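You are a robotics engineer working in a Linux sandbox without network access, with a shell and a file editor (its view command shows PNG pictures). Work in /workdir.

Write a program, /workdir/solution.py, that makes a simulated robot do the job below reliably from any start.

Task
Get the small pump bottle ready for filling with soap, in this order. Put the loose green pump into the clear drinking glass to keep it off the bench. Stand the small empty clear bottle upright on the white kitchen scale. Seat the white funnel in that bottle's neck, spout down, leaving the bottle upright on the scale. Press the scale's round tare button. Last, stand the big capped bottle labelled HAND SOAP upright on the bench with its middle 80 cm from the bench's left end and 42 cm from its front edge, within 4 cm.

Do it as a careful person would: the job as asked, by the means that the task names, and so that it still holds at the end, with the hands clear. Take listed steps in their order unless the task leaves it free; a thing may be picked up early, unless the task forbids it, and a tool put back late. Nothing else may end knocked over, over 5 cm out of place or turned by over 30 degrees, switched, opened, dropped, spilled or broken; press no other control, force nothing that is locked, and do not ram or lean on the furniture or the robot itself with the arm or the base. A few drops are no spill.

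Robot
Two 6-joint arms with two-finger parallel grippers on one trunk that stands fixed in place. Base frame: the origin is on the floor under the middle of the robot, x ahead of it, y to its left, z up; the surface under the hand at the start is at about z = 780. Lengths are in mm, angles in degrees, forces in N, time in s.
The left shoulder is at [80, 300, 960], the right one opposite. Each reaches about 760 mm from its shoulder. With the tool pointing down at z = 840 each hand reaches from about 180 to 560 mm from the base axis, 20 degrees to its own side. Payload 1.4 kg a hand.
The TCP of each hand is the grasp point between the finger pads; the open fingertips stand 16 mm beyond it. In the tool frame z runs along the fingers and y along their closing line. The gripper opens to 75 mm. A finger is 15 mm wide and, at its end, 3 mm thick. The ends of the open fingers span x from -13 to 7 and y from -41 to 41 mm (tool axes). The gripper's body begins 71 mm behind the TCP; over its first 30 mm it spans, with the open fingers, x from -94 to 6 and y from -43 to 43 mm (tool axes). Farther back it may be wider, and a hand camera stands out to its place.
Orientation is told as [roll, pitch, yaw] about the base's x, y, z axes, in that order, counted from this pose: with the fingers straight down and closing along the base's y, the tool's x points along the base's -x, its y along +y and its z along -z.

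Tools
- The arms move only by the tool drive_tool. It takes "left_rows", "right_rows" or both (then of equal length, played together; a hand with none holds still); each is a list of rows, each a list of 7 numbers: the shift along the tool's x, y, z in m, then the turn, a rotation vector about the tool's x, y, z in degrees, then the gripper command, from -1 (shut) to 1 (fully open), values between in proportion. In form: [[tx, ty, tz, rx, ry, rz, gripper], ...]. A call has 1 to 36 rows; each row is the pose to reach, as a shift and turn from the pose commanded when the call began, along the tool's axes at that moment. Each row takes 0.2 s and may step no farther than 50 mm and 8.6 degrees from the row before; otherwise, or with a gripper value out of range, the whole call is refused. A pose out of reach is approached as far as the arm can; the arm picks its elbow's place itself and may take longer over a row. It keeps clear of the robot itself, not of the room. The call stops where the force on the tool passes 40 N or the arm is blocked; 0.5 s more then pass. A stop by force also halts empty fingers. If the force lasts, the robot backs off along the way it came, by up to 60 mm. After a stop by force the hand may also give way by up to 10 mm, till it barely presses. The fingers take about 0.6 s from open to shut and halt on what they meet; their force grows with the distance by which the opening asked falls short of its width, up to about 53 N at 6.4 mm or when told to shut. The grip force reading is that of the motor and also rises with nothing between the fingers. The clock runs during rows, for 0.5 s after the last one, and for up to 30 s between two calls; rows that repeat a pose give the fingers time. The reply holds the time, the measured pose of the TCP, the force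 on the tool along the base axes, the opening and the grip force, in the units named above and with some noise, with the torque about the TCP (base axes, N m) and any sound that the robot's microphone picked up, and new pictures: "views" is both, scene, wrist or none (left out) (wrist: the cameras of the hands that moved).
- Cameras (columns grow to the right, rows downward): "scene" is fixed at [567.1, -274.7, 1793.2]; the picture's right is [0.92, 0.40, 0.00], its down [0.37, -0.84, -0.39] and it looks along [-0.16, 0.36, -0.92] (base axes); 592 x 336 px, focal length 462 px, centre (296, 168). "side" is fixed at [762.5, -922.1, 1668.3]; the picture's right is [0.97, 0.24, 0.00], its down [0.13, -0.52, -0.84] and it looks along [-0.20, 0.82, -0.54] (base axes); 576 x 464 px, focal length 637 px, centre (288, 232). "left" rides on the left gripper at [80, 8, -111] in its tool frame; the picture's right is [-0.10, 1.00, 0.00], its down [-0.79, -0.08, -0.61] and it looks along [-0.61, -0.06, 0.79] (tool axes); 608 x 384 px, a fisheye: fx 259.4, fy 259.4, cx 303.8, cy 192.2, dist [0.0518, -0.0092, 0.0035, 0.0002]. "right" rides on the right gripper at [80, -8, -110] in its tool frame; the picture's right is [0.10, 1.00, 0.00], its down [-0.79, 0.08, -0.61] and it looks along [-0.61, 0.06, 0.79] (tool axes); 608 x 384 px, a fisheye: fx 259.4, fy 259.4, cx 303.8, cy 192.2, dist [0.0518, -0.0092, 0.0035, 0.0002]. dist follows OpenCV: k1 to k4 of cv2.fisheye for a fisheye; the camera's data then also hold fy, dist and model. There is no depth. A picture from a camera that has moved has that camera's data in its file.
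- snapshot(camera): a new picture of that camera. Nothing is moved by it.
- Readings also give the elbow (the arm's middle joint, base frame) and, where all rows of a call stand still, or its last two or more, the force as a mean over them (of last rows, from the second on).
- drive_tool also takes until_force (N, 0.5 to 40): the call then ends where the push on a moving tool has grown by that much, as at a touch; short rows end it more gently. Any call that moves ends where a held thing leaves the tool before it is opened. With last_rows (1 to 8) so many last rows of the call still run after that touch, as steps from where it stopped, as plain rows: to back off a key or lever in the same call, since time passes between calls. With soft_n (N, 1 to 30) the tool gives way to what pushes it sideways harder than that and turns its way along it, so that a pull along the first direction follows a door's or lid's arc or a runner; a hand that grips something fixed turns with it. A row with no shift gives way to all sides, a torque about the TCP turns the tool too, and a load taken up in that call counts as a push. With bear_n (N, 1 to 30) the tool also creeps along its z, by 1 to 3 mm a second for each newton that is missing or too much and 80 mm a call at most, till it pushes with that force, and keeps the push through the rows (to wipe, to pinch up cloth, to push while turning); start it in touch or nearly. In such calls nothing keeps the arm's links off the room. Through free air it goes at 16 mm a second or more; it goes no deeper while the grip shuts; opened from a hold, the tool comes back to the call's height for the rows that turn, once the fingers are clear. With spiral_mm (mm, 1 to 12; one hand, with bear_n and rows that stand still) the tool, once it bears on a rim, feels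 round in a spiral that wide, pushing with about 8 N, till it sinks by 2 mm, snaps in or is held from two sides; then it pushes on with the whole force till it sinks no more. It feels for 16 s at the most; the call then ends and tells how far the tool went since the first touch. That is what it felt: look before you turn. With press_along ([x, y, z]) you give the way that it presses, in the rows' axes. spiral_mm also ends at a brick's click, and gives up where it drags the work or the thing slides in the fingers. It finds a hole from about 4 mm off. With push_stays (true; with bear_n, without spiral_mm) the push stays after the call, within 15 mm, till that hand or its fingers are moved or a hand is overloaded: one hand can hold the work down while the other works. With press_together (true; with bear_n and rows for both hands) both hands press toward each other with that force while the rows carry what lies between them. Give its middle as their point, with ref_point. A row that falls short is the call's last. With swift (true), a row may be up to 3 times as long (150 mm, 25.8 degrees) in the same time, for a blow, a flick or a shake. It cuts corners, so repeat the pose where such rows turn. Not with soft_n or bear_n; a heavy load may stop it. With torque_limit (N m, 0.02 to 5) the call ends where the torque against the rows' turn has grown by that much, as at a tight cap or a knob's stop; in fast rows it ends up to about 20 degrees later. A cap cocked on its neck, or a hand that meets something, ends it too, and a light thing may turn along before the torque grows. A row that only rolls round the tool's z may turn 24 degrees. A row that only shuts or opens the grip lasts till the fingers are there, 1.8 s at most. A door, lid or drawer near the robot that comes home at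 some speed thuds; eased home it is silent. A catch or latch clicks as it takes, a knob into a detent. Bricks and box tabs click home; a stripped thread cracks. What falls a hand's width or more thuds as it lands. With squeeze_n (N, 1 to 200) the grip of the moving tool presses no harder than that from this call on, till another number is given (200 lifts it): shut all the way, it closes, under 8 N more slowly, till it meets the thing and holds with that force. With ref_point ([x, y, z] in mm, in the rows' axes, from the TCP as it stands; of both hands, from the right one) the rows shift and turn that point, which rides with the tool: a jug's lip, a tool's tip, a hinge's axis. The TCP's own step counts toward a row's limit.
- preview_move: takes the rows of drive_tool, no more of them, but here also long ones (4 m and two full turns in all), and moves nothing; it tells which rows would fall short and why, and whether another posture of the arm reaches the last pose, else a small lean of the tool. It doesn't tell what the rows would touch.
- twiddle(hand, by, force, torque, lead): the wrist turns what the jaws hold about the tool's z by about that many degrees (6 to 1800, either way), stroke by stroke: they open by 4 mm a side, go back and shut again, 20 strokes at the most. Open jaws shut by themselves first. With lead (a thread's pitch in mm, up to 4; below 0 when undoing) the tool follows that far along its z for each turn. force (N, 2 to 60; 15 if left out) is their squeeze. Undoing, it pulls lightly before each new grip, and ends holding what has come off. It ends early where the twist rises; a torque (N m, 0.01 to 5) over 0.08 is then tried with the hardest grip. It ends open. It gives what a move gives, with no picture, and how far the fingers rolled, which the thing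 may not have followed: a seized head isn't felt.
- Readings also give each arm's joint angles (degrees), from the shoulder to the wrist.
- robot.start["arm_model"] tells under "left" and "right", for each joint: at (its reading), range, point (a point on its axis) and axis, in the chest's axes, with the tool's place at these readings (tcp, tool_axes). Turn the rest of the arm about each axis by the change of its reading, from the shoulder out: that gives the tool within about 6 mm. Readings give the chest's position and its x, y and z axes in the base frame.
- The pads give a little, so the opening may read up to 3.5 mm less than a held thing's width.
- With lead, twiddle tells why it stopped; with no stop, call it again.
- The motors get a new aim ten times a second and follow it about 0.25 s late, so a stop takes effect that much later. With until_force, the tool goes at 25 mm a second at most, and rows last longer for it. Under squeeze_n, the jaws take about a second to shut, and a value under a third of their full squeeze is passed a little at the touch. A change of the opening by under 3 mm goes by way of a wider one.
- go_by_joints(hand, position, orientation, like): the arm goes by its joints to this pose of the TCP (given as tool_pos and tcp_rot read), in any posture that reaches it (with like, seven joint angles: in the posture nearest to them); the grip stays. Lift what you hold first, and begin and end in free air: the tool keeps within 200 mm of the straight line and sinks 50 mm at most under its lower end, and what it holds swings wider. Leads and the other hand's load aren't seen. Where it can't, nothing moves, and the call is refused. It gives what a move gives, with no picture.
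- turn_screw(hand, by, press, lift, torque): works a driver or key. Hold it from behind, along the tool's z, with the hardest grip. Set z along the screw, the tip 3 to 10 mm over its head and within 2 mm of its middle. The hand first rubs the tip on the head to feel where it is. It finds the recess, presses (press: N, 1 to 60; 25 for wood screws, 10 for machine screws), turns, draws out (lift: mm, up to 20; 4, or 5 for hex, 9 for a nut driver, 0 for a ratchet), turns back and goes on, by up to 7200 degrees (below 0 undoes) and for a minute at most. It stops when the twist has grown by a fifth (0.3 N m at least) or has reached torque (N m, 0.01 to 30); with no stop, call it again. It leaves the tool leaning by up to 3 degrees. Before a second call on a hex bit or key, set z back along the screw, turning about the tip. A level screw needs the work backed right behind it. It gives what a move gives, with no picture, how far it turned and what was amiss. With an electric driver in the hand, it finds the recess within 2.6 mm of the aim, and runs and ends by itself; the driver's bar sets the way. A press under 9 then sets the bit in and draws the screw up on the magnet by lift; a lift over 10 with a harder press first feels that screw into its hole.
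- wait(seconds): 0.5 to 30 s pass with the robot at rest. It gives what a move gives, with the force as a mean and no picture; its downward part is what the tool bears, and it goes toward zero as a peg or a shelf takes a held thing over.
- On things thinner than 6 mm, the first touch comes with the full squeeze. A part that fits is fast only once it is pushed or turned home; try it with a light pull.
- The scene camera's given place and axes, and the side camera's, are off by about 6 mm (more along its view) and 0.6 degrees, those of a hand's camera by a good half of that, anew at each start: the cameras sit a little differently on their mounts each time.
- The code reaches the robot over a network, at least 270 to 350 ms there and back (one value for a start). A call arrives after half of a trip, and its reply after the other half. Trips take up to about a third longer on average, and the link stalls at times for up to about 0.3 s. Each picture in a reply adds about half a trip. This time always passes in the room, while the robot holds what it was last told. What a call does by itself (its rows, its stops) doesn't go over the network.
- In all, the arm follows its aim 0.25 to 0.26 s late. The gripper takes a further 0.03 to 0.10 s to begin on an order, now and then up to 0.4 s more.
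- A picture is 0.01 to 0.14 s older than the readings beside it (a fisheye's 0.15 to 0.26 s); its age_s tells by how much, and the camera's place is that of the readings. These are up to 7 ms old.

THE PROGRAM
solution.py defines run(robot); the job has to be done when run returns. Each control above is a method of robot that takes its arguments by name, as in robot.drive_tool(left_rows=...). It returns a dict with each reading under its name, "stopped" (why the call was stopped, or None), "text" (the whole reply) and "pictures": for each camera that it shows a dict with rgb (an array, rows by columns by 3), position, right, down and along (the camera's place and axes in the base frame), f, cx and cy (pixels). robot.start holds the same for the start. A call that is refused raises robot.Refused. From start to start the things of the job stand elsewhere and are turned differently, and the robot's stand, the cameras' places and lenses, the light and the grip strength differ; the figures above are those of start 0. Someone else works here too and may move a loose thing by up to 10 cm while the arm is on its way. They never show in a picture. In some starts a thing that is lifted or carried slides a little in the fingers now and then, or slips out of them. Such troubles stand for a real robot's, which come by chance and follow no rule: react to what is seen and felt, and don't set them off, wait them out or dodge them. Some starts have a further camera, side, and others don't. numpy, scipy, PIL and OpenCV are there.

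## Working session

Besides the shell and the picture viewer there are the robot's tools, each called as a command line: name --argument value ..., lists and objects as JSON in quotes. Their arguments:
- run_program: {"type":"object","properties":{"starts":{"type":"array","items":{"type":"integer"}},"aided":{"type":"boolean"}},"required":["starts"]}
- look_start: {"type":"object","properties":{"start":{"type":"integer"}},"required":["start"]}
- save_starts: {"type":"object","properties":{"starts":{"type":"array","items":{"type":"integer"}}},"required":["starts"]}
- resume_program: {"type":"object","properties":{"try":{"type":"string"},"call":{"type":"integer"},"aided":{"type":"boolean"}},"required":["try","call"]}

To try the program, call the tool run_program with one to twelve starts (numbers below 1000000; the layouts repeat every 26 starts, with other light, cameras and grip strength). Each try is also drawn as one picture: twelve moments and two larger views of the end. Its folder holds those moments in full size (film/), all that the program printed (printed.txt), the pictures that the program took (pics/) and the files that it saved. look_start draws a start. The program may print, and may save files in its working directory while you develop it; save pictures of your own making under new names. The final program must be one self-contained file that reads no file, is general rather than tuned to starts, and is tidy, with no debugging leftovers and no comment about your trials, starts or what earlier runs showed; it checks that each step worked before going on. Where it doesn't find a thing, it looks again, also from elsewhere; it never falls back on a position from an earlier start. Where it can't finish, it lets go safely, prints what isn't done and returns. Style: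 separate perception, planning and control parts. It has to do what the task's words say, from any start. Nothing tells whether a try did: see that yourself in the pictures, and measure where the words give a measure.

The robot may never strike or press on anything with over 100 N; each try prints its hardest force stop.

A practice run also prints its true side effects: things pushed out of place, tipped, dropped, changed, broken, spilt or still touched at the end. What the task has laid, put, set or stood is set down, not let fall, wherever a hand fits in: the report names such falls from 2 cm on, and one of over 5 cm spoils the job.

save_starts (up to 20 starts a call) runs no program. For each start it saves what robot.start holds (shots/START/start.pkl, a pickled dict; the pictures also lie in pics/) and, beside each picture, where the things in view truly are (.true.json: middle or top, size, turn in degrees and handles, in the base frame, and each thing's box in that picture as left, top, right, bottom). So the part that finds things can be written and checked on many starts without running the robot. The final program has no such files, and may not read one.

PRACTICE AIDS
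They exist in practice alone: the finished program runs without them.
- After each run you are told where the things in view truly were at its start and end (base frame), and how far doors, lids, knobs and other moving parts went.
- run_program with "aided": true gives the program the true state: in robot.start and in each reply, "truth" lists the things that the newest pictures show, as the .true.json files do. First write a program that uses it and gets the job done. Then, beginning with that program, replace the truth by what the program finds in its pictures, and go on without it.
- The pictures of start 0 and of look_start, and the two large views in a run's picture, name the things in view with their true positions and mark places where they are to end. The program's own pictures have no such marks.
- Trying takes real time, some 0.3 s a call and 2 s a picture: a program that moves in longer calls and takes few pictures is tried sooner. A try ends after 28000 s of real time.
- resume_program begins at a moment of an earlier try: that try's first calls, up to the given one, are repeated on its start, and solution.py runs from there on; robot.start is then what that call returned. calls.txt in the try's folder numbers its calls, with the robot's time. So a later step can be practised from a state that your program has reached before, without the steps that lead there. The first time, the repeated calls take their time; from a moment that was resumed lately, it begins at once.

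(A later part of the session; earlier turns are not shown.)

View /workdir/view/a.png

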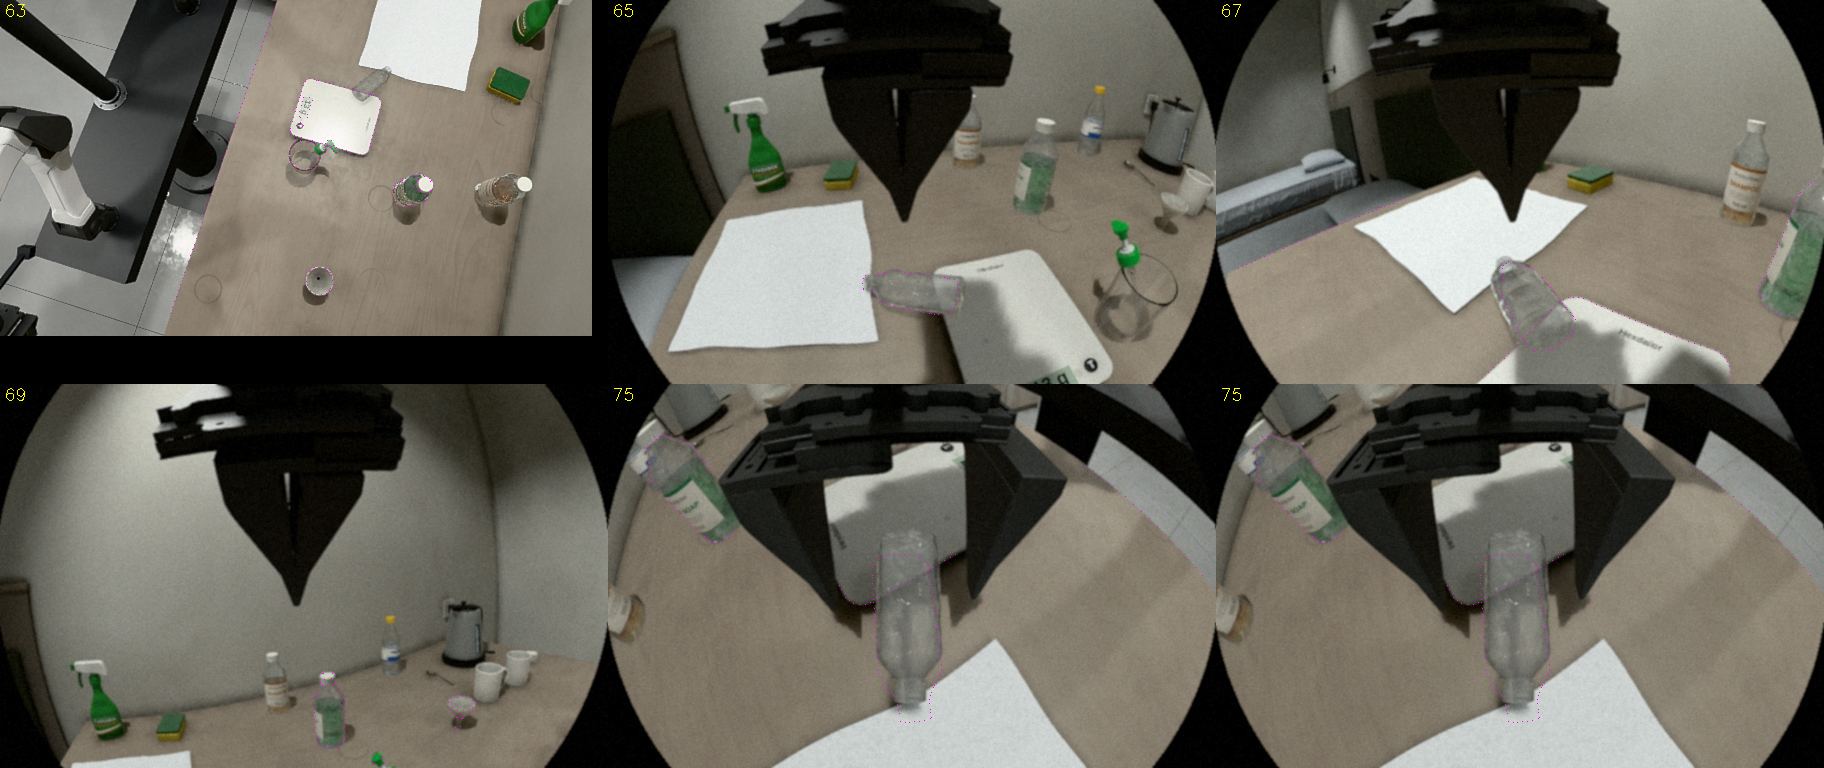

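```bash
cd /workdir; ls; wc -l src/*; cat src/h_job.py
```

```text
dev
pics
runs
shots
solution.py
src
src_v1
src_v2
src_v3
src_v4
src_v5
src_v6
src_v7
start0
view
   128 src/a_geometry.py
    99 src/b_robot.py
   270 src/c_shapes.py
   584 src/d_perception.py
   127 src/e_finder.py
   418 src/f_planning.py
   160 src/g_control.py
   556 src/h_job.py
  2342 total
# ======================================================================================
# The job
# ======================================================================================


class Scout:
    """Takes pictures, from wherever it needs to, and keeps the world up to date with them."""

    SURE, LOST = 0.58, 0.28

    def __init__(self, robot, world, planner, pilot):
        self.robot, self.world, self.planner, self.pilot = robot, world, planner, pilot
        self.tracker = Tracker(world)
        self.fixed_cameras = [camera for camera in ("scene", "side") if camera in robot.start["pictures"]]
        self.overview, self.usual_support, self.last_seen_in = None, {}, {}
        self.lost, self.missed = {}, set()

    def picture(self, camera):
        return self.tracker.prepare(camera, self.robot.snapshot(camera=camera)["pictures"][camera])

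    def view(self, point, distance, swing=0.0, hands=HANDS):
        """A picture of a point from a hand's camera, or None if no hand can get one."""
        plan = self.planner.view(point, distance, swing, hands)
        if plan:
            self.pilot.go(plan.hand, plan.tool)
        return plan and self.picture(plan.hand)

    def second_camera(self, hand, point, swing):
        """A camera that watches a point where a hand works: the other hand's, if it can get there."""
        plan = self.planner.view(point, 280, swing, [OTHER[hand]], best_tilt=50)
        if plan:
            self.pilot.go(plan.hand, plan.tool)
        return plan.hand if plan else "scene"

    @staticmethod
    def convincing(name):
        """The support in a hand's picture from which a thing counts as found."""
        return 0.42 if name == "bottle" else 0.52

    # ---- the first look round

    def clear_view(self):
        """Takes both hands straight up from where they start, and out of the way."""
        for hand in HANDS:
            self.tracker.prepare(hand, self.robot.start["pictures"][hand])
        for hand in HANDS:
            path = self.planner.line(hand, raised(self.world.tool(hand), 150))
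            self.pilot.arms[hand].follow(Leg(path + list(spaced(path[-1], self.planner.parked(hand), 4)), 40))

    def survey(self):
        """Finds the bench and the things, and learns how the arms and cameras truly stand."""
        world = self.world
        self.pilot.park(*HANDS)
        world.things.clear()
        self.overview = self.picture("scene")
        self.find_front()
        finder = Finder(world, self.overview)
        for name, looks in LOOKS.items():
            for _, pose in finder.find(name, looks[:1], world.centre(), 600)[:1]:
                world.rest(name, pose, 30)
                finder.rule_out([name])
        self.take_overview()
        supports = [self.align(hand) for hand in HANDS[::-1]]
        self.find_end()
        self.last_seen_in.clear()
        for name in LOOKS:
            if max(support.get(name, 0) for support in supports) < self.convincing(name):
                self.locate(name, world.centre(), 600)
        self.take_overview()
        self.review()

    def find_front(self):
        """Finds the bench's front edge."""
        ahead = np.array([300.0, 0.0, BENCH_HEIGHT])
        pictures = itertools.chain([self.overview], map(self.picture, self.fixed_cameras[1:]),
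                                   (self.view(ahead, 400, 0, [hand]) for hand in HANDS))
        for picture in filter(None, pictures):
            for score, pose in Finder(self.world, picture).find_front()[:1]:
                if score > 0.3:
                    self.world.rest("front", pose, 30)
                    self.tracker.observe(picture, ["front"], near=True)
                    return
        raise Trouble("the bench's front edge was not found")

    def find_end(self):
        """Finds the bench's left end by looking along its front edge."""
        world = self.world
        abreast = place(inverse(world.pose("front")), world.chains["left"].base)[1]
        pictures = (self.view(world.position("front", (100, abreast + further, 0)), 450, 0, ["left"])
                    for further in (350, 550, 150, 750))
        for picture in filter(None, itertools.chain(pictures, [self.overview])):
            self.tracker.observe(picture)
            for score, pose in Finder(world, picture).find_end()[:1]:
                if score > 0.5:
                    world.rest("end", pose, 30)
                    self.tracker.observe(picture, ["end"], near=True)
                    return
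        raise Trouble("the bench's left end was not found")

    def align(self, hand):
        """Learns how an arm truly stands from what its camera sees of the known things."""
        world = self.world
        landmarks = [name for name in ("scale", "pump", "front") if name in world.things]
        weights = [2 if name == "scale" else 1 for name in landmarks]
        middle = np.average([world.position(name) for name in landmarks], axis=0, weights=weights)
        for distance, swing in ((400, 0), (450, 30), (350, -30), (500, 0)):
            if picture := self.view(middle, distance, swing, [hand]):
                before = copy.deepcopy(world.belief)
                support = self.tracker.observe(picture)
                if sum(value for value in support.values() if value > 0.5) > 1.8:
                    return support
                world.belief = before
        raise Trouble(f"the {hand} hand's camera does not show the things")

    # ---- keeping track

    def lose(self, name):
        """Notes that a thing is no longer where it was known to be, but may be anywhere around."""
        if name in self.world.things:
            self.lost[name] = self.world.pose(name)
            self.world.clutter.mark(self.world.middle(name), 140, BENCH_HEIGHT + BOTTLE_TOP)
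            del self.world.things[name]

    def take_overview(self):
        """Notes how well each thing shows in the overview, and what else stands on the bench."""
        self.usual_support = self.tracker.observe(self.overview, near=True)
        self.last_seen_in |= {name: self.overview for name, support in self.usual_support.items() if support > 0.35}
        finder = Finder(self.world, self.overview)
        finder.rule_out(self.world.things)
        finder.map_clutter()

    def review(self):
        """Looks over the bench with the arms out of the way, and finds again what has moved."""
        self.pilot.park(*HANDS)
        self.overview = self.picture("scene")
        support = self.tracker.observe(self.overview)
        for name in LOOKS:
            if support.get(name, 1) < 0.7 * self.usual_support.get(name, 0.6):
                self.lose(name)
        self.take_overview()
        for name in sorted(LOOKS, key=lambda name: name not in BASES.values()):
            if name in self.lost:
                self.locate(name, place(self.lost[name], SHAPES[name].middle()), 300)
                del self.lost[name]
                self.take_overview()

    def sources(self, name, near):
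        """Pictures to seek a thing in, each taken only once the ones before have not helped.

        The first comes with an earlier picture, so that the search keeps to what has changed.
        """
        if name in self.last_seen_in:
            yield self.overview, self.last_seen_in[name]
        yield self.overview, None
        for camera in self.fixed_cameras[1:]:
            self.pilot.park(*HANDS)
            yield self.picture(camera), None
        for offset, swing in ((0 * X, 0), (130 * Y, 40), (-130 * Y, -40), (130 * X, 0), (-130 * X, 0)):
            if picture := self.view(near + offset, 350, swing):
                self.tracker.observe(picture)
                yield picture, None

    def guesses(self, name, picture, looks, near, within, earlier=None):
        """The poses, with their scores, that a picture suggests for a thing; a lying one also end for end."""
        finder = Finder(self.world, self.tracker.unexplained(picture, name), earlier)
        finder.rule_out(set(self.world.things) - {"scale", name})
        found = finder.find(name, looks, near, within)[:5]
        for score, pose in found[:3]:
            if lean(pose) > 20:
                middle = place(pose, SHAPES[name].middle())
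                found.append((0.9 * score, shift(middle) @ turn(180 * Z) @ shift(-middle) @ pose))
        return found

    def locate(self, name, near, within):
        """Finds a thing afresh: each guess from one picture is checked in others, from close by."""
        world, viewed = self.world, []
        world.things.pop(name, None)
        near, seats = world.grounded(near), [(0.1, seat) for seat in self.planner.seats(name)]
        for source, earlier in self.sources(name, near):
            guesses = self.guesses(name, source, LOOKS[name], near, within, earlier)
            if name in self.lost:
                guesses.insert(1, (0.1, self.lost[name]))
            for _, pose in guesses[:4]:
                point = place(pose, SHAPES[name].middle())
                repeats = sum(length(point - other) < 40 for other in viewed)
                viewed.append(point)
                if repeats < 3 and self.inspect(name, guesses + seats, point, (0, 45, -45)[repeats]):
                    return
        raise Trouble(f"the {name} was not found")

    def inspect(self, name, guesses, point, swing):
        """Takes the guess around a point that a hand's picture bears out best, if that is convincing.

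        A guess that is only just convincing has to show from another side as well.
        """
        world, tracker = self.world, self.tracker
        if not (picture := self.view(point, 280, swing)):
            return False
        tracker.observe(picture)
        picture = tracker.unexplained(picture, name)
        trials = [(*tracker.try_out(picture, name, pose, 6), score) for score, pose in guesses
                  if length(place(pose, SHAPES[name].middle()) - point) < 120]
        support, pose, _ = max(trials, key=lambda trial: trial[0] + 0.3 * trial[2])
        margin = support - self.convincing(name)
        if margin > 0:
            world.rest(name, pose, 6)
            tracker.observe(picture, [name], near=True)
        if 0 < margin < 0.12 and (picture := self.view(point, 280, swing - 50 if swing > 0 else swing + 50)):
            if tracker.observe(picture).get(name, 1) < tracker.SEEN - 0.05:
                del world.things[name]
        return name in world.things

    def expect(self, cameras, *names):
        """Looks, expecting these things where they are thought to be; tells how well each thing in view is seen."""
        held = self.world.held(cameras[0])
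        if held:
            self.world.doubt(held, [1.5, 0.3, 1.5, 1.5, 2, 1.5])
        sights, glimpses = {}, {}
        for picture in [self.picture(camera) for camera in cameras]:
            for name, support in self.tracker.observe(picture).items():
                glimpses[name] = max(support, glimpses.get(name, 0))
                if self.tracker.shown[name] > 0.3 and name in LOOKS:
                    sights.setdefault(name, {})[picture] = support
        if held in sights:
            self.seek_in_hand(held, list(sights[held]))
        supports = {name: max(sight.values()) for name, sight in sights.items()}
        for name in filter(sights.get, names):
            picture = max(sights[name], key=sights[name].get)
            doubtful = glimpses[name] < self.SURE or supports[name] < self.LOST
            if doubtful and self.seek_nearby(name, supports[name], picture) < self.LOST:
                self.lose(name)
                raise Trouble(f"the {name} is not where it was")
        return supports

    def watch(self, hand, name):
        """Looks at a thing on the way to it; if another one does not show, that is once a reason to stop."""
        for other, support in self.expect([hand], name).items():
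            if other != name and support < self.LOST and (name, other) not in self.missed:
                self.missed.add((name, other))
                raise Trouble(f"the {other} may have moved")

    def seek_in_hand(self, name, pictures):
        """Follows a held thing if it has clearly slid in the fingers: more of its outline must then lie on edges."""
        world = self.world
        share, count = self.tracker.on_edges(pictures, name)
        for (slide, swing), order in itertools.product(((5, 5), (10, 12)), itertools.permutations(pictures)):
            before = copy.deepcopy(world.belief)
            world.doubt(name, [slide, 0.5, slide, swing / 2, swing, swing / 2])
            for picture in order:
                self.tracker.observe(picture, [name])
            new_share, new_count = self.tracker.on_edges(pictures, name)
            if new_share > share + 0.1 and new_count > 1.1 * count:
                share, count = new_share, new_count
            else:
                world.belief = before

    def seek_nearby(self, name, support, picture):
        """Follows a resting thing if it clearly shows somewhere close by; tells how well it is seen."""
        world, pose = self.world, self.world.pose(name)
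        looks = [look for look in LOOKS[name] if abs(lean(look.rest) - lean(pose)) < 15]
        picture = self.tracker.unexplained(picture, name)
        for _, guess in self.guesses(name, picture, looks, world.middle(name), 100)[:3]:
            better, pose = self.tracker.try_out(picture, name, guess, 6)
            if better > max(support + 0.2, self.SURE):
                world.rest(name, pose, 10)
                support = self.tracker.observe(picture, [name], near=True).get(name, 0)
        return support


class Handler:
    """Picks things up, sets them down and presses the button, checking each by sight and by feel."""

    SQUEEZE = {"pump": 30, "bottle": 15, "funnel": 12, "soap": 200}
    WEIGHTS = {"pump": 0.15, "bottle": 0.1, "funnel": 0.1, "soap": 4.5}
    LIFT = 24.0

    def __init__(self, world, planner, pilot, scout):
        self.world, self.planner, self.pilot, self.scout = world, planner, pilot, scout
        self.missed_necks = 0

    def bring(self, name):
        """Takes a thing to where it belongs or, if it lies awkwardly, to a better place to take it from."""
        grasp, aside = self.planner.grasp(name), None
        if not grasp:
            grasp, aside = self.planner.relay(name) or (None, None)
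        if grasp:
            self.pick(name, grasp)
            self.put_down(name, grasp.hand, aside)
        else:
            self.tow(name)

    def tow(self, name):
        """Draws a thing nearer that no hand can take where it lies."""
        pinch = self.planner.pinch(name)
        if not pinch:
            self.scout.lose(name)
            raise Trouble(f"no hand can take the {name} where it is")
        hand, arm = pinch.hand, self.pilot.arms[pinch.hand]
        self.approach(name, pinch, TOW_OPENING)
        self.scout.lose(name)
        try:
            arm.grip(0, self.SQUEEZE[name])
            self.pilot.move(hand, self.planner.towed(hand, self.world.tool(hand)), 8)
        finally:
            arm.grip(TOW_OPENING)
            self.pilot.move(hand, backed(self.world.tool(hand), HOVER / 2))

    def approach(self, name, grasp, opening):
        """Brings the open fingers round a thing in steps, each aimed by a new look."""
        world, hand = self.world, grasp.hand
        self.pilot.arms[hand].opening = opening
        distances = [120, HOVER, 35, 0]
        if self.planner.strain(hand, [backed(grasp.tool, distances[0])], opening, name) > 4:
            del distances[0]
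        self.pilot.go(hand, backed(grasp.tool, distances[0]))
        for distance in distances[1:] + [0]:
            world.doubt(name, [1, 1, 0, 0, 0, 1])
            self.scout.watch(hand, name)
            tool = backed(self.planner.adjusted(name, grasp), distance)
            if length(place(tool, distance * Z) - grasp.tool[:3, 3]) > 20:
                raise Trouble(f"the {name} has moved")
            if length((tool - world.tool(hand))[:3, 3] * (1, 1, 0.5)) > 2:
                self.pilot.move(hand, tool, within=np.inf if distance > 50 else 2.5 if distance else 1.5)
        if length((tool - world.tool(hand))[:3, 3]) > 9:
            raise Trouble(f"the fingers did not get to the {name}")

    def pick(self, name, grasp):
        """Takes a thing between the fingers; the opening that is left shows whether they have it rightly."""
        world, hand, arm = self.world, grasp.hand, self.pilot.arms[grasp.hand]
        self.approach(name, grasp, OPENINGS[name])
        arm.grip(0, self.SQUEEZE[name])
        if not grasp.hold.widths[0] < world.opening[hand] < grasp.hold.widths[1]:
            arm.grip(OPENINGS[name])
            self.pilot.move(hand, backed(world.tool(hand), HOVER))
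            self.scout.lose(name)
            raise Trouble(f"the fingers did not close well on the {name}")
        tool = world.tool(hand)
        off_centre = place(inverse(tool), self.planner.adjusted(name, grasp)[:3, 3])[1]
        world.put(name, shift(-off_centre * tool[:3, 1]) @ world.pose(name), [1, 1, 1, 2, 1, 2], hand)
        self.scout.usual_support.pop(name, None)
        self.check_hold([hand])

    def is_heavy(self, name):
        return self.WEIGHTS[name] > 1

    def has_slipped(self, hand):
        return self.world.opening[hand] < 5 or "left the tool" in self.pilot.arms[hand].reply["text"]

    def check_hold(self, cameras, *others):
        """Feels and looks whether the first camera's hand still holds its thing, and how."""
        if self.has_slipped(cameras[0]):
            raise Trouble(f"the {self.world.held(cameras[0])} is not in the fingers")
        return self.scout.expect(cameras, *others)

    def put_down(self, name, hand, aside=None):
        """Lifts the held thing and sets it down where it belongs, or at a rest aside."""
        world, planner, lift = self.world, self.planner, self.LIFT
        heavy = self.is_heavy(name)
        for slant_allowed in (4, 5, 6, 7, 8, 10):
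            if lift > 0 and not heavy:
                self.pilot.move(hand, raised(world.tool(hand), lift), load=self.WEIGHTS[name])
                self.check_hold([hand])
            self.pilot.park(OTHER[hand])
            plan = aside or planner.release(name, hand, world.grip(name))
            if not plan:
                raise Trouble(f"the {name} cannot be set down as it is held")
            descent = Descent(planner, name, plan.thing, for_good=not aside)
            if (self.heave if heavy else self.lower)(hand, descent, slant_allowed):
                return self.let_go(hand, [] if aside else planner.seats(name))
            lift = descent.top - descent.miss()[2]
        raise Trouble(f"the {name} could not be brought to its place")

    def heave(self, hand, descent, slant_allowed):
        """Takes a heavy thing to its rest without a halt; tells whether it is seen to be there."""
        stage = descent.stages[-1]
        self.pilot.heave(hand, descent.tool(stage.height), descent.top, self.WEIGHTS[descent.name])
        self.check_hold([hand])
        miss = descent.miss()
        return length(miss[:2]) < stage.allowed and miss[2] < 3 + slant_allowed and descent.slant() < slant_allowed

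    def lower(self, hand, descent, slant_allowed):
        """Carries the held thing over its rest and lowers it in stages; tells whether it got there."""
        cameras = [hand]
        if length(descent.miss()[:2]) > descent.stages[0].allowed or descent.slant() > slant_allowed:
            self.pilot.go(hand, descent.tool(descent.top))
        in_view = self.check_hold(cameras)
        if "bottle" in descent.bases or not set(descent.bases) <= set(in_view):
            foot = self.world.position(descent.name, SHAPES[descent.name].foot())
            cameras.append(self.scout.second_camera(hand, foot, (0, 40, -40)[self.missed_necks % 3]))
        if "bottle" in descent.bases:
            self.check_hold(cameras, "bottle")
            self.scout.tracker.reconsider_bottle()
        if descent.bases:
            self.check_hold(cameras, *descent.bases)
        return descent.slant() < slant_allowed and all(self.reach(cameras, descent, stage) for stage in descent.stages)

    def reach(self, cameras, descent, stage):
        """Brings the held thing to a stage of its descent; tells whether it is seen to be there."""
        hand, first, last = cameras[0], stage is descent.stages[0], stage is descent.stages[-1]
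        if stage.in_neck:
            return self.enter_neck(cameras, descent, stage)
        for repeat in range(4):
            if last:
                self.pilot.move(hand, descent.tool(stage.height - 3 * repeat), 4, load=0)
            elif repeat or not first:
                self.pilot.move(hand, descent.tool(stage.height), 6, stage.allowed if stage.allowed < 3 else np.inf)
            if repeat or not first:
                self.check_hold(cameras, *descent.bases)
            miss = descent.miss()
            if length(miss[:2]) < stage.allowed + repeat / 3 and (miss[2] < 7 or not last):
                return True
            if length(miss[:2]) > stage.allowed + (20 if first else 6):
                break
        return False

    def enter_neck(self, cameras, descent, stage):
        """Dips the funnel's spout into the bottle's neck; tells whether it is seen to have gone in."""
        self.pilot.dip(cameras[0], descent.miss()[2] - stage.height)
        self.check_hold(cameras, "bottle")
        if length(descent.miss()[:2]) < stage.allowed and descent.miss()[2] < FUNNEL_DEPTH - 3:
            return True
        self.missed_necks += 1
        self.scout.tracker.distrust_bottle()
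        return False

    def let_go(self, hand, seats):
        """Opens the fingers and draws them back; the thing settles into the nearest of the seats, if any."""
        world, name = self.world, self.world.held(hand)
        pose = world.pose(name)
        self.pilot.arms[hand].grip(OPENINGS[name])
        if seats:
            pose = min(seats, key=lambda seat: length(as_six(inverse(pose) @ seat)))
        elif lean(pose) < 20:
            pose[:3, 3] = world.grounded(pose[:3, 3])
        world.rest(name, pose, 4)
        self.scout.expect([hand])
        self.pilot.move(hand, backed(world.tool(hand), HOVER))
        world.doubt(name, [2, 2, 0, 0, 0, 2])
        self.scout.expect([hand])

    def tare(self):
        """Presses the tare button, a little harder at a time, till it clicks, and then home."""
        plan = self.planner.press()
        if not plan:
            raise Trouble("no hand can get at the tare button")
        world, hand, arm = self.world, plan.hand, self.pilot.arms[plan.hand]
        button = world.position("scale", BUTTON)
        arm.opening = 0
        self.pilot.go(hand, raised(plan.tool, 50))
        for height in (20, 7):
            self.scout.expect([hand], "scale")
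            drift = world.position("scale", BUTTON) - button
            if length(drift) > 20:
                raise Trouble("the scale has moved")
            tool = shift(drift) @ plan.tool
            self.pilot.move(hand, raised(tool, height), within=1.5)
        for force in np.arange(0, 5, 0.8):
            self.pilot.move(hand, raised(tool, -3), 3, load=-force)
            if clicked := "click" in arm.reply["text"]:
                with contextlib.suppress(Trouble):
                    self.pilot.move(hand, raised(tool, -3), 3, load=-force - 1.6)
                break
        self.pilot.move(hand, world.tool(hand), 3, load=0)
        self.pilot.move(hand, raised(tool, 50))
        if not clicked:
            raise Trouble("the tare button did not click")

    def recover(self, hand):
        """Frees a hand after trouble: what it still holds is set down, and it rises clear."""
        world, arm = self.world, self.pilot.arms[hand]
        if (name := world.held(hand)) and not self.is_heavy(name) and not self.has_slipped(hand):
            with contextlib.suppress(Trouble):
                if aside := self.planner.aside(name, hand, world.grip(name)):
                    self.pilot.rise(hand)
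                    self.put_down(name, hand, aside)
        if name := world.held(hand):
            room = self.planner.room_below(hand)
            self.scout.lose(name)
            if world.opening[hand] > 3 and "left the tool" not in arm.reply["text"]:
                with contextlib.suppress(Trouble):
                    self.pilot.move(hand, raised(world.tool(hand), -room), 5, load=0)
                arm.grip(OPENINGS[name])
            arm.grip(float(np.clip(world.opening[hand], 0, FULL_OPENING)))
        if not self.planner.is_parked(hand):
            arm.load = 0.0
            self.pilot.rise(hand)


class Job:
    """Takes the steps in their order, each till it is seen to hold."""

    STEPS = {"pump": "put the pump into the glass", "bottle": "stand the clear bottle on the scale",
             "funnel": "seat the funnel in the bottle", "tare": "press the tare button",
             "soap": "stand the soap bottle at its place"}
    ATTEMPTS = 9

    def __init__(self, robot):
        self.world = World(robot.start)
        self.planner = Planner(self.world)
        self.pilot = Pilot(robot, self.world, self.planner)
        self.scout = Scout(robot, self.world, self.planner, self.pilot)
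        self.handler = Handler(self.world, self.planner, self.pilot, self.scout)
        self.taken = set()

    def holds(self, step):
        """Whether a step was taken and its result is still there."""
        if step not in self.taken or step == "tare":
            return step in self.taken
        if not {step, BASES.get(step, step)} <= set(self.world.things):
            return False
        pose = self.world.pose(step)
        off = place(pose, -60 * Z * (step == "pump")) - self.planner.goal(step)
        sideways, (low, high), slant = {"pump": (30, (25, 75), 60), "bottle": (45, (-6, 6), 10),
                                        "funnel": (12, (-12, 12), 22), "soap": (26, (-6, 6), 10)}[step]
        return length(off[:2]) < sideways and low < off[2] < high and lean(pose) < slant

    def undone(self):
        return [step for step in self.STEPS if not self.holds(step)]

    def attempt(self, step):
        """Tries a step once. Going back to an earlier step makes the last two due again, to keep the order."""
        self.taken -= {"tare", "soap"} if step != "soap" else {"soap"}
        self.pilot.park(*HANDS)
        if step == "tare":
            self.handler.tare()
        else:
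            self.handler.bring(step)
        self.taken.add(step)

    def guarded(self, action, *arguments):
        """Does something; after trouble of any kind it frees the hands. Tells whether all went well."""
        try:
            action(*arguments)
        except Exception as trouble:
            print(f"{type(trouble).__name__}: {trouble}")
            for hand in HANDS:
                with contextlib.suppress(Trouble):
                    self.handler.recover(hand)
            return False
        return True

    def run(self):
        """Works on the first step that does not hold, and looks over the bench after each attempt."""
        attempts = dict.fromkeys(self.STEPS, 0)
        informed = self.guarded(self.scout.clear_view) and any(self.guarded(self.scout.survey) for _ in range(2))
        while informed and (steps := self.undone()) and attempts[steps[0]] < self.ATTEMPTS:
            attempts[steps[0]] += 1
            self.guarded(self.attempt, steps[0])
            informed = any(self.guarded(self.scout.review) for _ in range(2))
        self.guarded(self.pilot.park, *HANDS)
        for step in self.undone():
            print("Not done:", self.STEPS[step])


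def run(robot):
    Job(robot).run()
```

```bash
cd /workdir; cat src/a_geometry.py src/b_robot.py src/c_shapes.py
```

```text
"""Gets the small pump bottle ready for filling with soap.

The parts, in order: geometry, the robot's build, the things' shapes, perception, planning,
control and the job. Lengths are in mm and angles in degrees; poses are 4 x 4 matrices.
"""
import contextlib
import copy
import itertools
from dataclasses import dataclass, field

import cv2
import numpy as np
from scipy import ndimage
from scipy.spatial import cKDTree
from scipy.spatial.transform import Rotation

# ======================================================================================
# Geometry
# ======================================================================================

X, Y, Z = np.eye(3)
BENCH_HEIGHT = 780.0


def turn(vector):
    """The pose that turns by a rotation vector."""
    pose = np.eye(4)
    pose[:3, :3] = cv2.Rodrigues(np.radians(vector))[0]
    return pose


def shift(vector):
    pose = np.eye(4)
    pose[:3, 3] = vector
    return pose


def nudge(six):
    """The pose of a shift (first three numbers) and a rotation vector (last three)."""
    pose = turn(six[3:])
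    pose[:3, 3] = six[:3]
    return pose


def as_six(pose):
    """The inverse of nudge."""
    return np.r_[pose[:3, 3], Rotation.from_matrix(pose[:3, :3]).as_rotvec(degrees=True)]


def inverse(pose):
    result = np.eye(4)
    result[:3, :3] = pose[:3, :3].T
    result[:3, 3] = -pose[:3, 3] @ pose[:3, :3]
    return result


def place(pose, points):
    return np.asarray(points) @ pose[:3, :3].T + pose[:3, 3]


def length(vectors):
    return np.linalg.norm(vectors, axis=-1)


def unit(vectors):
    return vectors / (length(vectors)[..., None] + 1e-12)


def wrapped(angle, period):
    """The angle nearest to zero that differs from the given one by whole periods."""
    return (angle + period / 2) % period - period / 2


def bearing(vector):
    return np.degrees(np.arctan2(vector[1], vector[0]))


def lean(pose):
    """The angle between a pose's z axis and the vertical."""
    return np.degrees(np.arccos(np.clip(pose[2, 2], -1, 1)))


def raised(pose, height):
    return shift(height * Z) @ pose


def backed(tool, distance):
    return tool @ shift(-distance * Z)


def straight(first, last, step=12.0):
    """Poses along a straight line that turn evenly from the first to the last."""
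    change = as_six(inverse(first) @ last)
    count = int(max(length(change[:3]), 3 * length(change[3:])) / step) + 1
    return [first @ nudge(change * share) for share in np.linspace(0, 1, count + 1)[1:]]


def pointing(heading, tilt):
    """The tool's turn with its fingers tilted from straight down toward a heading."""
    return turn(heading * Z) @ turn((180 - tilt) * Y)


def aimed(point, ahead, closing):
    """The tool pose at a point with its fingers along ahead, closing as nearly as they can along closing."""
    across = unit(np.cross(closing, ahead))
    pose = shift(point)
    pose[:3, :3] = np.c_[across, np.cross(ahead, across), ahead]
    return pose


def circle(count):
    angles = np.linspace(0, 2 * np.pi, count, endpoint=False)
    return np.c_[np.cos(angles), np.sin(angles), np.zeros(count)]


def spaced(first, last, step):
    """Evenly spaced values or points from first to last, no more than step apart."""
    span = np.linalg.norm(np.subtract(last, first))
    return np.linspace(first, last, int(np.ceil(span / step)) + 1)


def lattice(xs, ys, zs):
    return np.stack(np.meshgrid(xs, ys, zs, indexing="ij"), axis=-1).reshape(-1, 3)


def box_surface(low, high, step):
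    points = lattice(*(spaced(a, b, step) for a, b in zip(low, high)))
    return points[((points == low) | (points == high)).any(axis=1)]
# ======================================================================================
# The robot's build
# ======================================================================================

HANDS = ("left", "right")
OTHER = {"left": "right", "right": "left"}
FULL_OPENING = 75.0
FINGER_TIP = 16.0


class Chain:
    """One arm's kinematics. The angles are swing, shoulder, elbow, wrist pitch, yaw and roll."""

    AXES = np.array([Z, Y, Y, Y, X, Z])
    SHOULDER, UPPER_ARM, FOREARM, WRIST = 20.0, 264.0, 252.2, 74.0
    TOOL = np.array([44.0, 0.0, 166.5])
    LOW = np.array([-140.0, -80.0, 14.0, -74.0, -88.0, -118.0])
    HIGH = np.array([140.0, 118.0, 161.0, 101.7, 88.0, 118.0])

    def __init__(self, start, hand):
        x, y, _ = start["arm_model"][hand]["point"][0]
        self.base = np.add(start["chest position"], (x, y, 0.0))
        self.steps = [self.base, self.SHOULDER * X, self.UPPER_ARM * Z, self.FOREARM * Z,
                      self.WRIST * Z, 0 * Z]

    def links(self, angles):
        """The poses of the six links and, last, of the tool."""
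        poses = [np.eye(4)]
        for step, axis, angle in zip(self.steps, self.AXES, angles):
            joint = turn(angle * axis)
            joint[:3, 3] = step
            poses.append(poses[-1] @ joint)
        return poses[1:] + [poses[-1] @ shift(self.TOOL)]

    def tool(self, angles):
        return self.links(angles)[-1]

    def solve(self, pose):
        """The elbow-up angles for a tool pose; beyond reach the elbow comes out straight."""
        wrist = place(pose, -self.TOOL) - self.base
        swing = bearing(wrist)
        axes = turn(-swing * Z) @ pose
        pitch = np.arctan2(axes[0, 2], axes[2, 2]) % (2 * np.pi)
        yaw = -np.arcsin(np.clip(axes[1, 2], -1, 1))
        roll = np.arctan2(axes[1, 0], axes[1, 1])
        out = length(wrist[:2]) - self.SHOULDER - self.WRIST * np.sin(pitch)
        up = wrist[2] - self.WRIST * np.cos(pitch)
        upper, fore = self.UPPER_ARM, self.FOREARM
        elbow = np.arccos(np.clip((out**2 + up**2 - upper**2 - fore**2) / (2 * upper * fore), -1, 1))
        shoulder = np.arctan2(out, up) - np.arctan2(fore * np.sin(elbow), upper + fore * np.cos(elbow))
        return np.r_[swing, np.degrees([shoulder, elbow, pitch - shoulder - elbow, yaw, roll])]

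    def levers(self, angles, point=(0, 0, 0)):
        """How far a point of the tool goes for each degree of each joint: one column a joint."""
        links = self.links(angles)
        return np.radians([np.cross(link[:3, :3] @ axis, place(links[-1], point) - link[:3, 3])
                           for link, axis in zip(links, self.AXES)]).T

    @staticmethod
    def burdens(angles):
        """How heavily the arm's own weight bears on each joint, in arbitrary units."""
        moments = np.sin(np.radians(np.cumsum(angles[1:4]))) * (2.0, 1.0, 0.5)
        return np.r_[0, np.cumsum(moments[::-1])[::-1], 0, 0]

    def slack(self, angles):
        """How far the tightest joint is from its end."""
        return np.minimum(angles - self.LOW, self.HIGH - angles).min()


def finger_surface():
    """Points on the +y finger of a shut gripper."""
    heights, backs, widths = np.array([(-71, -94, 24), (-55, -94, 24), (-48, -76, 23), (-38, -50, 19),
                                       (-15, -33, 9.5), (4, -19, 5.5), (16, -9, 3)]).T
    return np.vstack([lattice(spaced(np.interp(z, heights, backs), 7, 12),
                              (0, np.interp(z, heights, widths)), [z])
                      for z in np.union1d(heights, np.arange(-32, 16, 7))])


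FINGER = finger_surface()
TOOL_LINK = 6
LINK_PIECES = [
    (1, box_surface((-35, -40, -35), (35, 40, 299), 30)),
    (2, box_surface((-85, -45, -30), (32, 45, 80), 30)),
    (2, box_surface((-70, -34, 80), (0, 34, 190), 25)),
    (2, box_surface((-45, -36, 190), (32, 36, 284), 25)),
    (3, box_surface((-92, -36, -25), (32, 36, 106), 22)),
    (TOOL_LINK, np.vstack([31 * circle(12) + (-44, 0, z) for z in range(-160, -99, 20)])),
    (TOOL_LINK, box_surface((-94, -45, -101), (6, 45, -72), 15)),
]
CAMERA_PLACE = np.array([80.0, 0.0, -111.0])
CAMERA_BODY = box_surface((70, -27, -141), (108, 27, -103), 19)
CAMERA_PIECES = [(TOOL_LINK, box_surface((-15, -12, -135), (70, 12, -115), 20)), (TOOL_LINK, CAMERA_BODY)]


def hand_pieces(hand, opening):
    """The fingers and the rack that shows between them, as point sets in the tool's frame."""
    finger = FINGER + opening / 2 * Y
    rack = box_surface((-5, -45, -72), (6, 32 - opening / 2, -63), 20)
    return [finger, finger * (1, -1, 1), rack * (1, 1 if hand == "right" else -1, 1)]
# ======================================================================================
# The things' shapes, and the outlines by which they show in a picture
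# ======================================================================================

DARKER, LIGHTER, DARK_LINE, LIGHT_LINE, ANY_EDGE, GREY_EDGE, GREEN_EDGE, RIM = range(8)


@dataclass
class Outline:
    """Points on a thing, the ways along and out of its outline there, and how each one looks."""
    points: np.ndarray
    along: np.ndarray
    outward: np.ndarray
    cues: np.ndarray

    @staticmethod
    def level(points, outward, cue):
        outward = np.broadcast_to(outward, np.shape(points))
        return Outline(np.asarray(points), np.cross(Z, outward), outward, np.full(len(points), cue))

    @staticmethod
    def ring(radius, centre, cue):
        return Outline.level(radius * circle(96) + centre, circle(96), cue)

    @staticmethod
    def line(first, last, outward, cue, step=2.0):
        points = spaced(first, last, step)[1:-1]
        along, outward = (np.tile(way, (len(points), 1)) for way in (unit(points[1] - points[0]), outward))
        return Outline(points, along, outward, np.full(len(points), cue))

    @staticmethod
    def rectangle(half, corner, centre, cue, step):
        """A level rectangle from its half sides and the radius of its corners."""
        inner = np.r_[np.subtract(half, corner), 0]
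        parts = [Outline.line(centre + way * (inner + corner) - np.cross(Z, way) * inner,
                              centre + way * (inner + corner) + np.cross(Z, way) * inner, way, cue, step)
                 for way in (X, Y, -X, -Y)]
        if corner:
            ways = place(turn(7.5 * Z), circle(24))
            parts.append(Outline.level(centre + np.sign(ways) * inner + corner * ways, ways, cue))
        return Outline.joined(parts)

    @staticmethod
    def joined(parts):
        return Outline(*(np.concatenate(column) for column in zip(*(vars(part).values() for part in parts))))

    def only(self, which):
        return Outline(*(column[which] for column in vars(self).values()))

    def outline(self, eye):
        """A mark looks the same from anywhere."""
        return self


class Lathe:
    """A round solid from (height, radius) rows; a third column is the radius along y of an oval."""

    def __init__(self, profile, cue=None, opaque=False, pose=np.eye(4), outlined_below=np.inf):
        profile = np.array(profile, float)
        self.heights, self.radii = profile[:, 0], profile[:, 1:].max(axis=1)
        self.cue, self.opaque, self.pose, self.outlined_below = cue, opaque, pose, outlined_below
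        corners = np.vstack([self.heights[0] * Z, profile[:, [1, -1, 0]], self.heights[-1] * Z])
        rings = np.vstack([spaced(a, b, 2.5)[:-1] for a, b in itertools.pairwise(corners)] + [corners[-1]])
        mesh = place(pose, rings[:, None] * (circle(60) + Z))
        following = np.roll(mesh, -1, axis=1)
        self.normals = unit(np.cross(following[1:] - mesh[:-1], mesh[1:] - following[:-1]))
        self.ring_edges = (mesh[1:-1] + following[1:-1]) / 2
        self.side_edges = (following[:-1] + following[1:]) / 2
        self.surface = mesh[::3, ::4].reshape(-1, 3)

    def outline(self, eye):
        """The mesh edges between a face turned toward the eye and one turned away from it."""
        parts = []
        for points, first, second in ((self.ring_edges, self.normals[:-1], self.normals[1:]),
                                      (self.side_edges, self.normals, np.roll(self.normals, -1, axis=1))):
            sight = eye - points
            a, b = (first * sight).sum(axis=-1), (second * sight).sum(axis=-1)
            edge = (a * b < 0) & (points[..., 2] < self.outlined_below)
            outward = unit(first[edge] * abs(b[edge, None]) + second[edge] * abs(a[edge, None]))
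            parts.append(Outline(points[edge], unit(np.cross(outward, sight[edge])), outward,
                                 np.full(edge.sum(), self.cue)))
        return Outline.joined(parts)

    def offsets(self, points):
        """How far points lie outside the solid's side, and beyond its ends."""
        points = place(inverse(self.pose), points)
        height = points[..., 2]
        return (length(points[..., :2]) - np.interp(height, self.heights, self.radii),
                np.maximum(self.heights[0] - height, height - self.heights[-1]))

    def distance(self, points):
        """How far points are from the solid; below zero inside it."""
        out, over = self.offsets(points)
        return np.where((out > 0) & (over > 0), np.hypot(out, over), np.maximum(out, over))

    def wall_distance(self, points):
        """How far points are from the side, as if the solid were hollow and open."""
        out, over = self.offsets(points)
        return np.hypot(out, np.maximum(over, 0))


class Block:
    """A box-shaped solid."""
    cue, opaque = None, False

    def __init__(self, low, high):
        self.low, self.high = np.array(low, float), np.array(high, float)
        self.surface = lattice(*zip(low, high))

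    def distance(self, points):
        out = np.maximum(self.low - points, points - self.high)
        return length(np.maximum(out, 0)) + np.minimum(out.max(axis=-1), 0)


class Rim:
    """The edge of an opaque thing's opening."""

    def __init__(self, radius, height):
        self.ring, self.centre = Outline.ring(radius, height * Z, RIM), height * Z

    def outline(self, eye):
        """From below only the near arc shows; from barely above, the far one outshines it."""
        elevation = unit(eye - self.centre)[2]
        near = ((eye - self.ring.points) * self.ring.outward).sum(axis=1) > 0
        return self.ring if elevation > 0.06 else self.ring.only(near == (elevation < 0))


@dataclass
class Shape:
    """A thing's solid parts, and the marks on it that show besides their outlines."""
    solids: list
    marks: list = field(default_factory=list)

    def outline(self, eye):
        parts = self.marks + [solid for solid in self.solids if solid.cue is not None]
        return Outline.joined([part.outline(eye) for part in parts])

    def distance(self, points):
        return np.min([solid.distance(points) for solid in self.solids], axis=0)

    def surface(self):
        return np.vstack([solid.surface for solid in self.solids])

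    def foot(self):
        return self.surface()[:, 2].min() * Z

    def middle(self):
        heights = self.surface()[:, 2]
        return (heights.min() + heights.max()) / 2 * Z

    def resting(self, attitude):
        """The pose, turned so, that has the middle over the origin and the lowest point level with it."""
        pose = attitude @ shift(-self.middle())
        return raised(pose, -place(pose, self.surface())[:, 2].min())

    def hides(self, points, eye):
        """Which of the points lie behind an opaque part, seen from the eye."""
        hidden = np.zeros(len(points), bool)
        ways = unit(eye - points)
        for solid in self.solids:
            if solid.opaque:
                centre = solid.surface.mean(axis=0)
                reach = length(solid.surface - centre).max()
                steps = ((centre - points) * ways).sum(axis=1)[:, None] + np.linspace(-reach, reach, 25)
                samples = points[:, None] + ways[:, None] * np.maximum(steps, 0)[..., None]
                hidden |= (solid.distance(samples) < -1.5).any(axis=1)
        return hidden


SCALE_TOP = 18.0
PAN = np.array([18.0, 0.0, SCALE_TOP])
DISPLAY = np.array([-86.0, 0.0, SCALE_TOP])
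BUTTON = np.array([-86.0, -55.0, 21.0])
GLASS_FLOOR, GLASS_TOP = 15.0, 92.0
BOTTLE_TOP, FUNNEL_TOP, SOAP_TOP = 128.0, 72.0, 177.0
FUNNEL_RIM = 31.6
PUMP_TIP = -118.5

SHAPES = {
    "front": Shape([], [Outline.line(500 * Y, -500 * Y, -X, ANY_EDGE, 15)]),
    "end": Shape([], [Outline.line(0 * X, 400 * X, Y, ANY_EDGE, 10)]),
    "scale": Shape([Block((-110, -85, 0), (110, 85, SCALE_TOP))],
                   [Outline.rectangle((110, 85), 20, SCALE_TOP * Z, DARKER, 6),
                    Outline.rectangle((12, 30), 0, DISPLAY, LIGHTER, 4),
                    Outline.ring(9, BUTTON - Z, LIGHTER)]),
    "glass": Shape([Lathe([(0, 36), (GLASS_TOP, 39.5)])], [Outline.ring(38.5, 91 * Z, DARK_LINE)]),
    "bottle": Shape([Lathe([(0, 21, 16), (4, 24.5, 19.5), (92, 24.3, 19.2), (100, 20.5, 17), (108, 14, 13.5),
                            (114, 12, 12), (BOTTLE_TOP, 11.6, 11.6)], GREY_EDGE)]),
    "funnel": Shape([Lathe([(0, 5.3), (30, 6.4), (60, 30.5), (FUNNEL_TOP, 32.4)], ANY_EDGE, opaque=True,
                           outlined_below=70)],
                    [Rim(FUNNEL_RIM, FUNNEL_TOP)]),
    "soap": Shape([Lathe([(161, 16.3), (SOAP_TOP, 16.3)], ANY_EDGE, opaque=True),
                   Lathe([(0, 29), (5, 33), (122, 33), (135, 26.5), (152, 15), (161, 15)], GREY_EDGE, opaque=True)]),
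    "pump": Shape([Lathe([(-8, 13.8), (4.5, 14), (6.5, 11.5)], GREEN_EDGE, opaque=True),
                   Lathe([(24, 5.8), (31, 6.8), (34, 9), (36.5, 9), (38.5, 6)], GREEN_EDGE, opaque=True),
                   Lathe([(4, 4), (29.5, 3.2)], GREEN_EDGE, opaque=True, pose=shift(37.5 * Z) @ turn(101 * Y)),
                   Lathe([(PUMP_TIP, 2), (-36, 2), (-25, 5), (24, 5)])]),
}


def gripper_shape(hand):
    """The open gripper's edges that a hand's own camera sees against the room."""
    marks = [Outline.line(*np.array(ends) * (1, 1 if hand == "right" else -1, 1), Z, LIGHTER)
             for ends in ([(6, -22, -63), (6, -7, -63)], [(6, 0, -73), (6, 17, -73)])]
    for side in (1, -1):
        inner = (np.array([(-9, 0.65, 16), (-19, 0.6, 4), (-45, -0.1, -42)]) + FULL_OPENING / 2 * Y) * (1, side, 1)
        outer = (np.array([(6, 3.9, 8), (6, 8.4, -13.5), (6, 22.9, -48)]) + FULL_OPENING / 2 * Y) * (1, side, 1)
        marks += [Outline.line(a, b, -side * Y, LIGHTER) for a, b in itertools.pairwise(inner)]
        marks += [Outline.line(a, b, side * Y, LIGHTER) for a, b in itertools.pairwise(outer)]
    return Shape([], marks)


def disc(radius, *heights):
    """A few points spread over a level disc at each of the heights."""
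    return np.vstack([circle(count) * radius * share + height * Z
                      for height in heights for count, share in ((3, 0.45), (8, 1))])


@dataclass
class Patch:
    """Points on or around a thing that should show a tint, and how much that counts."""
    tint: str
    points: np.ndarray
    weight: float = 1.0


@dataclass
class Look:
    """One way in which a thing rests: its tints, its pose, and the turns and steps to seek it in."""
    patches: list
    rest: np.ndarray = field(default_factory=lambda: np.eye(4))
    turns: tuple = (0,)
    grid: float = 4.0


def lying(name, tilt, patches, spin=0):
    """The look of a thing that lies with its axis tilted so far from the vertical."""
    return Look(patches, SHAPES[name].resting(turn(tilt * X) @ turn(spin * Z)), range(0, 360, 10))


FRONT_LOOK = Look([Patch("wood", lattice((15, 35), spaced(-400, 400, 40), [0])),
                   Patch("not wood", lattice((-15, -35), spaced(-400, 400, 40), [0]))], turns=range(-70, 71))
END_LOOK = Look([Patch("wood", lattice(spaced(20, 200, 30), (-15, -40, -80), [0])),
                 Patch("not wood", lattice(spaced(20, 200, 30), (15, 40, 80, 160), [0]))])
PUMP_PATCHES = [Patch("green", [(0, 0, 0)]), Patch("green", lattice((-8, 8), [0], (-4, 2))),
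                Patch("green", [(0, 0, 30), (10, 0, 35), (20, 0, 33)]),
                Patch("not green", [(0, 0, -17), (-22, 0, 0), (-18, 0, 25), (0, 0, 48), (22, 0, 0), (18, 0, 18)])]
BOTTLE_BODY = disc(12, 20, 60, 100)
BOTTLE_PATCHES = [Patch("busy", BOTTLE_BODY), Patch("changed", BOTTLE_BODY, 0.8),
                  Patch("grey", BOTTLE_BODY, 0.6), Patch("wood", BOTTLE_BODY, 0.6)]
AROUND_BOTTLE = 48 * circle(16) + 55 * Z
AROUND_FUNNEL = 40 * circle(12) + FUNNEL_TOP * Z

# The things in the order in which they are sought, each with its usual look first.
LOOKS = {
    "scale": [Look([Patch("white", disc(72, SCALE_TOP)), Patch("white", lattice((-92, 92), (-72, 72), [SCALE_TOP])),
                    Patch("not white", Outline.rectangle((122, 97), 0, SCALE_TOP * Z, DARKER, 40).points, 0.8)],
                   turns=range(0, 360, 4), grid=6)],
    "soap": [Look([Patch("greenish", disc(25, 105)), Patch("white", disc(9, SOAP_TOP), 0.7)]),
             lying("soap", 90, [Patch("greenish", disc(22, 15, 60, 110)), Patch("grey", disc(9, 169), 0.7)])],
    "pump": [lying("pump", 87, PUMP_PATCHES, spin) for spin in (196, -16)],
    "funnel": [Look([Patch("busy", 31 * circle(12) + FUNNEL_TOP * Z), Patch("grey", disc(22, FUNNEL_TOP), 0.75),
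                     Patch("not grey", AROUND_FUNNEL, 0.75), Patch("wood", AROUND_FUNNEL)]),
               lying("funnel", 67, [Patch("changed", np.vstack([disc(18, 58), disc(2, 10, 30)]), 0.85),
                                    Patch("grey", disc(18, 58), 0.75)])],
    "glass": [Look([Patch("busy", 38 * circle(12) + GLASS_TOP * Z), Patch("wood", disc(30, 30, 60, 90), 0.9)])],
    "bottle": [Look(BOTTLE_PATCHES + [Patch("not busy", AROUND_BOTTLE, 0.7), Patch("wood", AROUND_BOTTLE)],
                    turns=range(0, 180, 45)),
               lying("bottle", 90, BOTTLE_PATCHES)],
}
```

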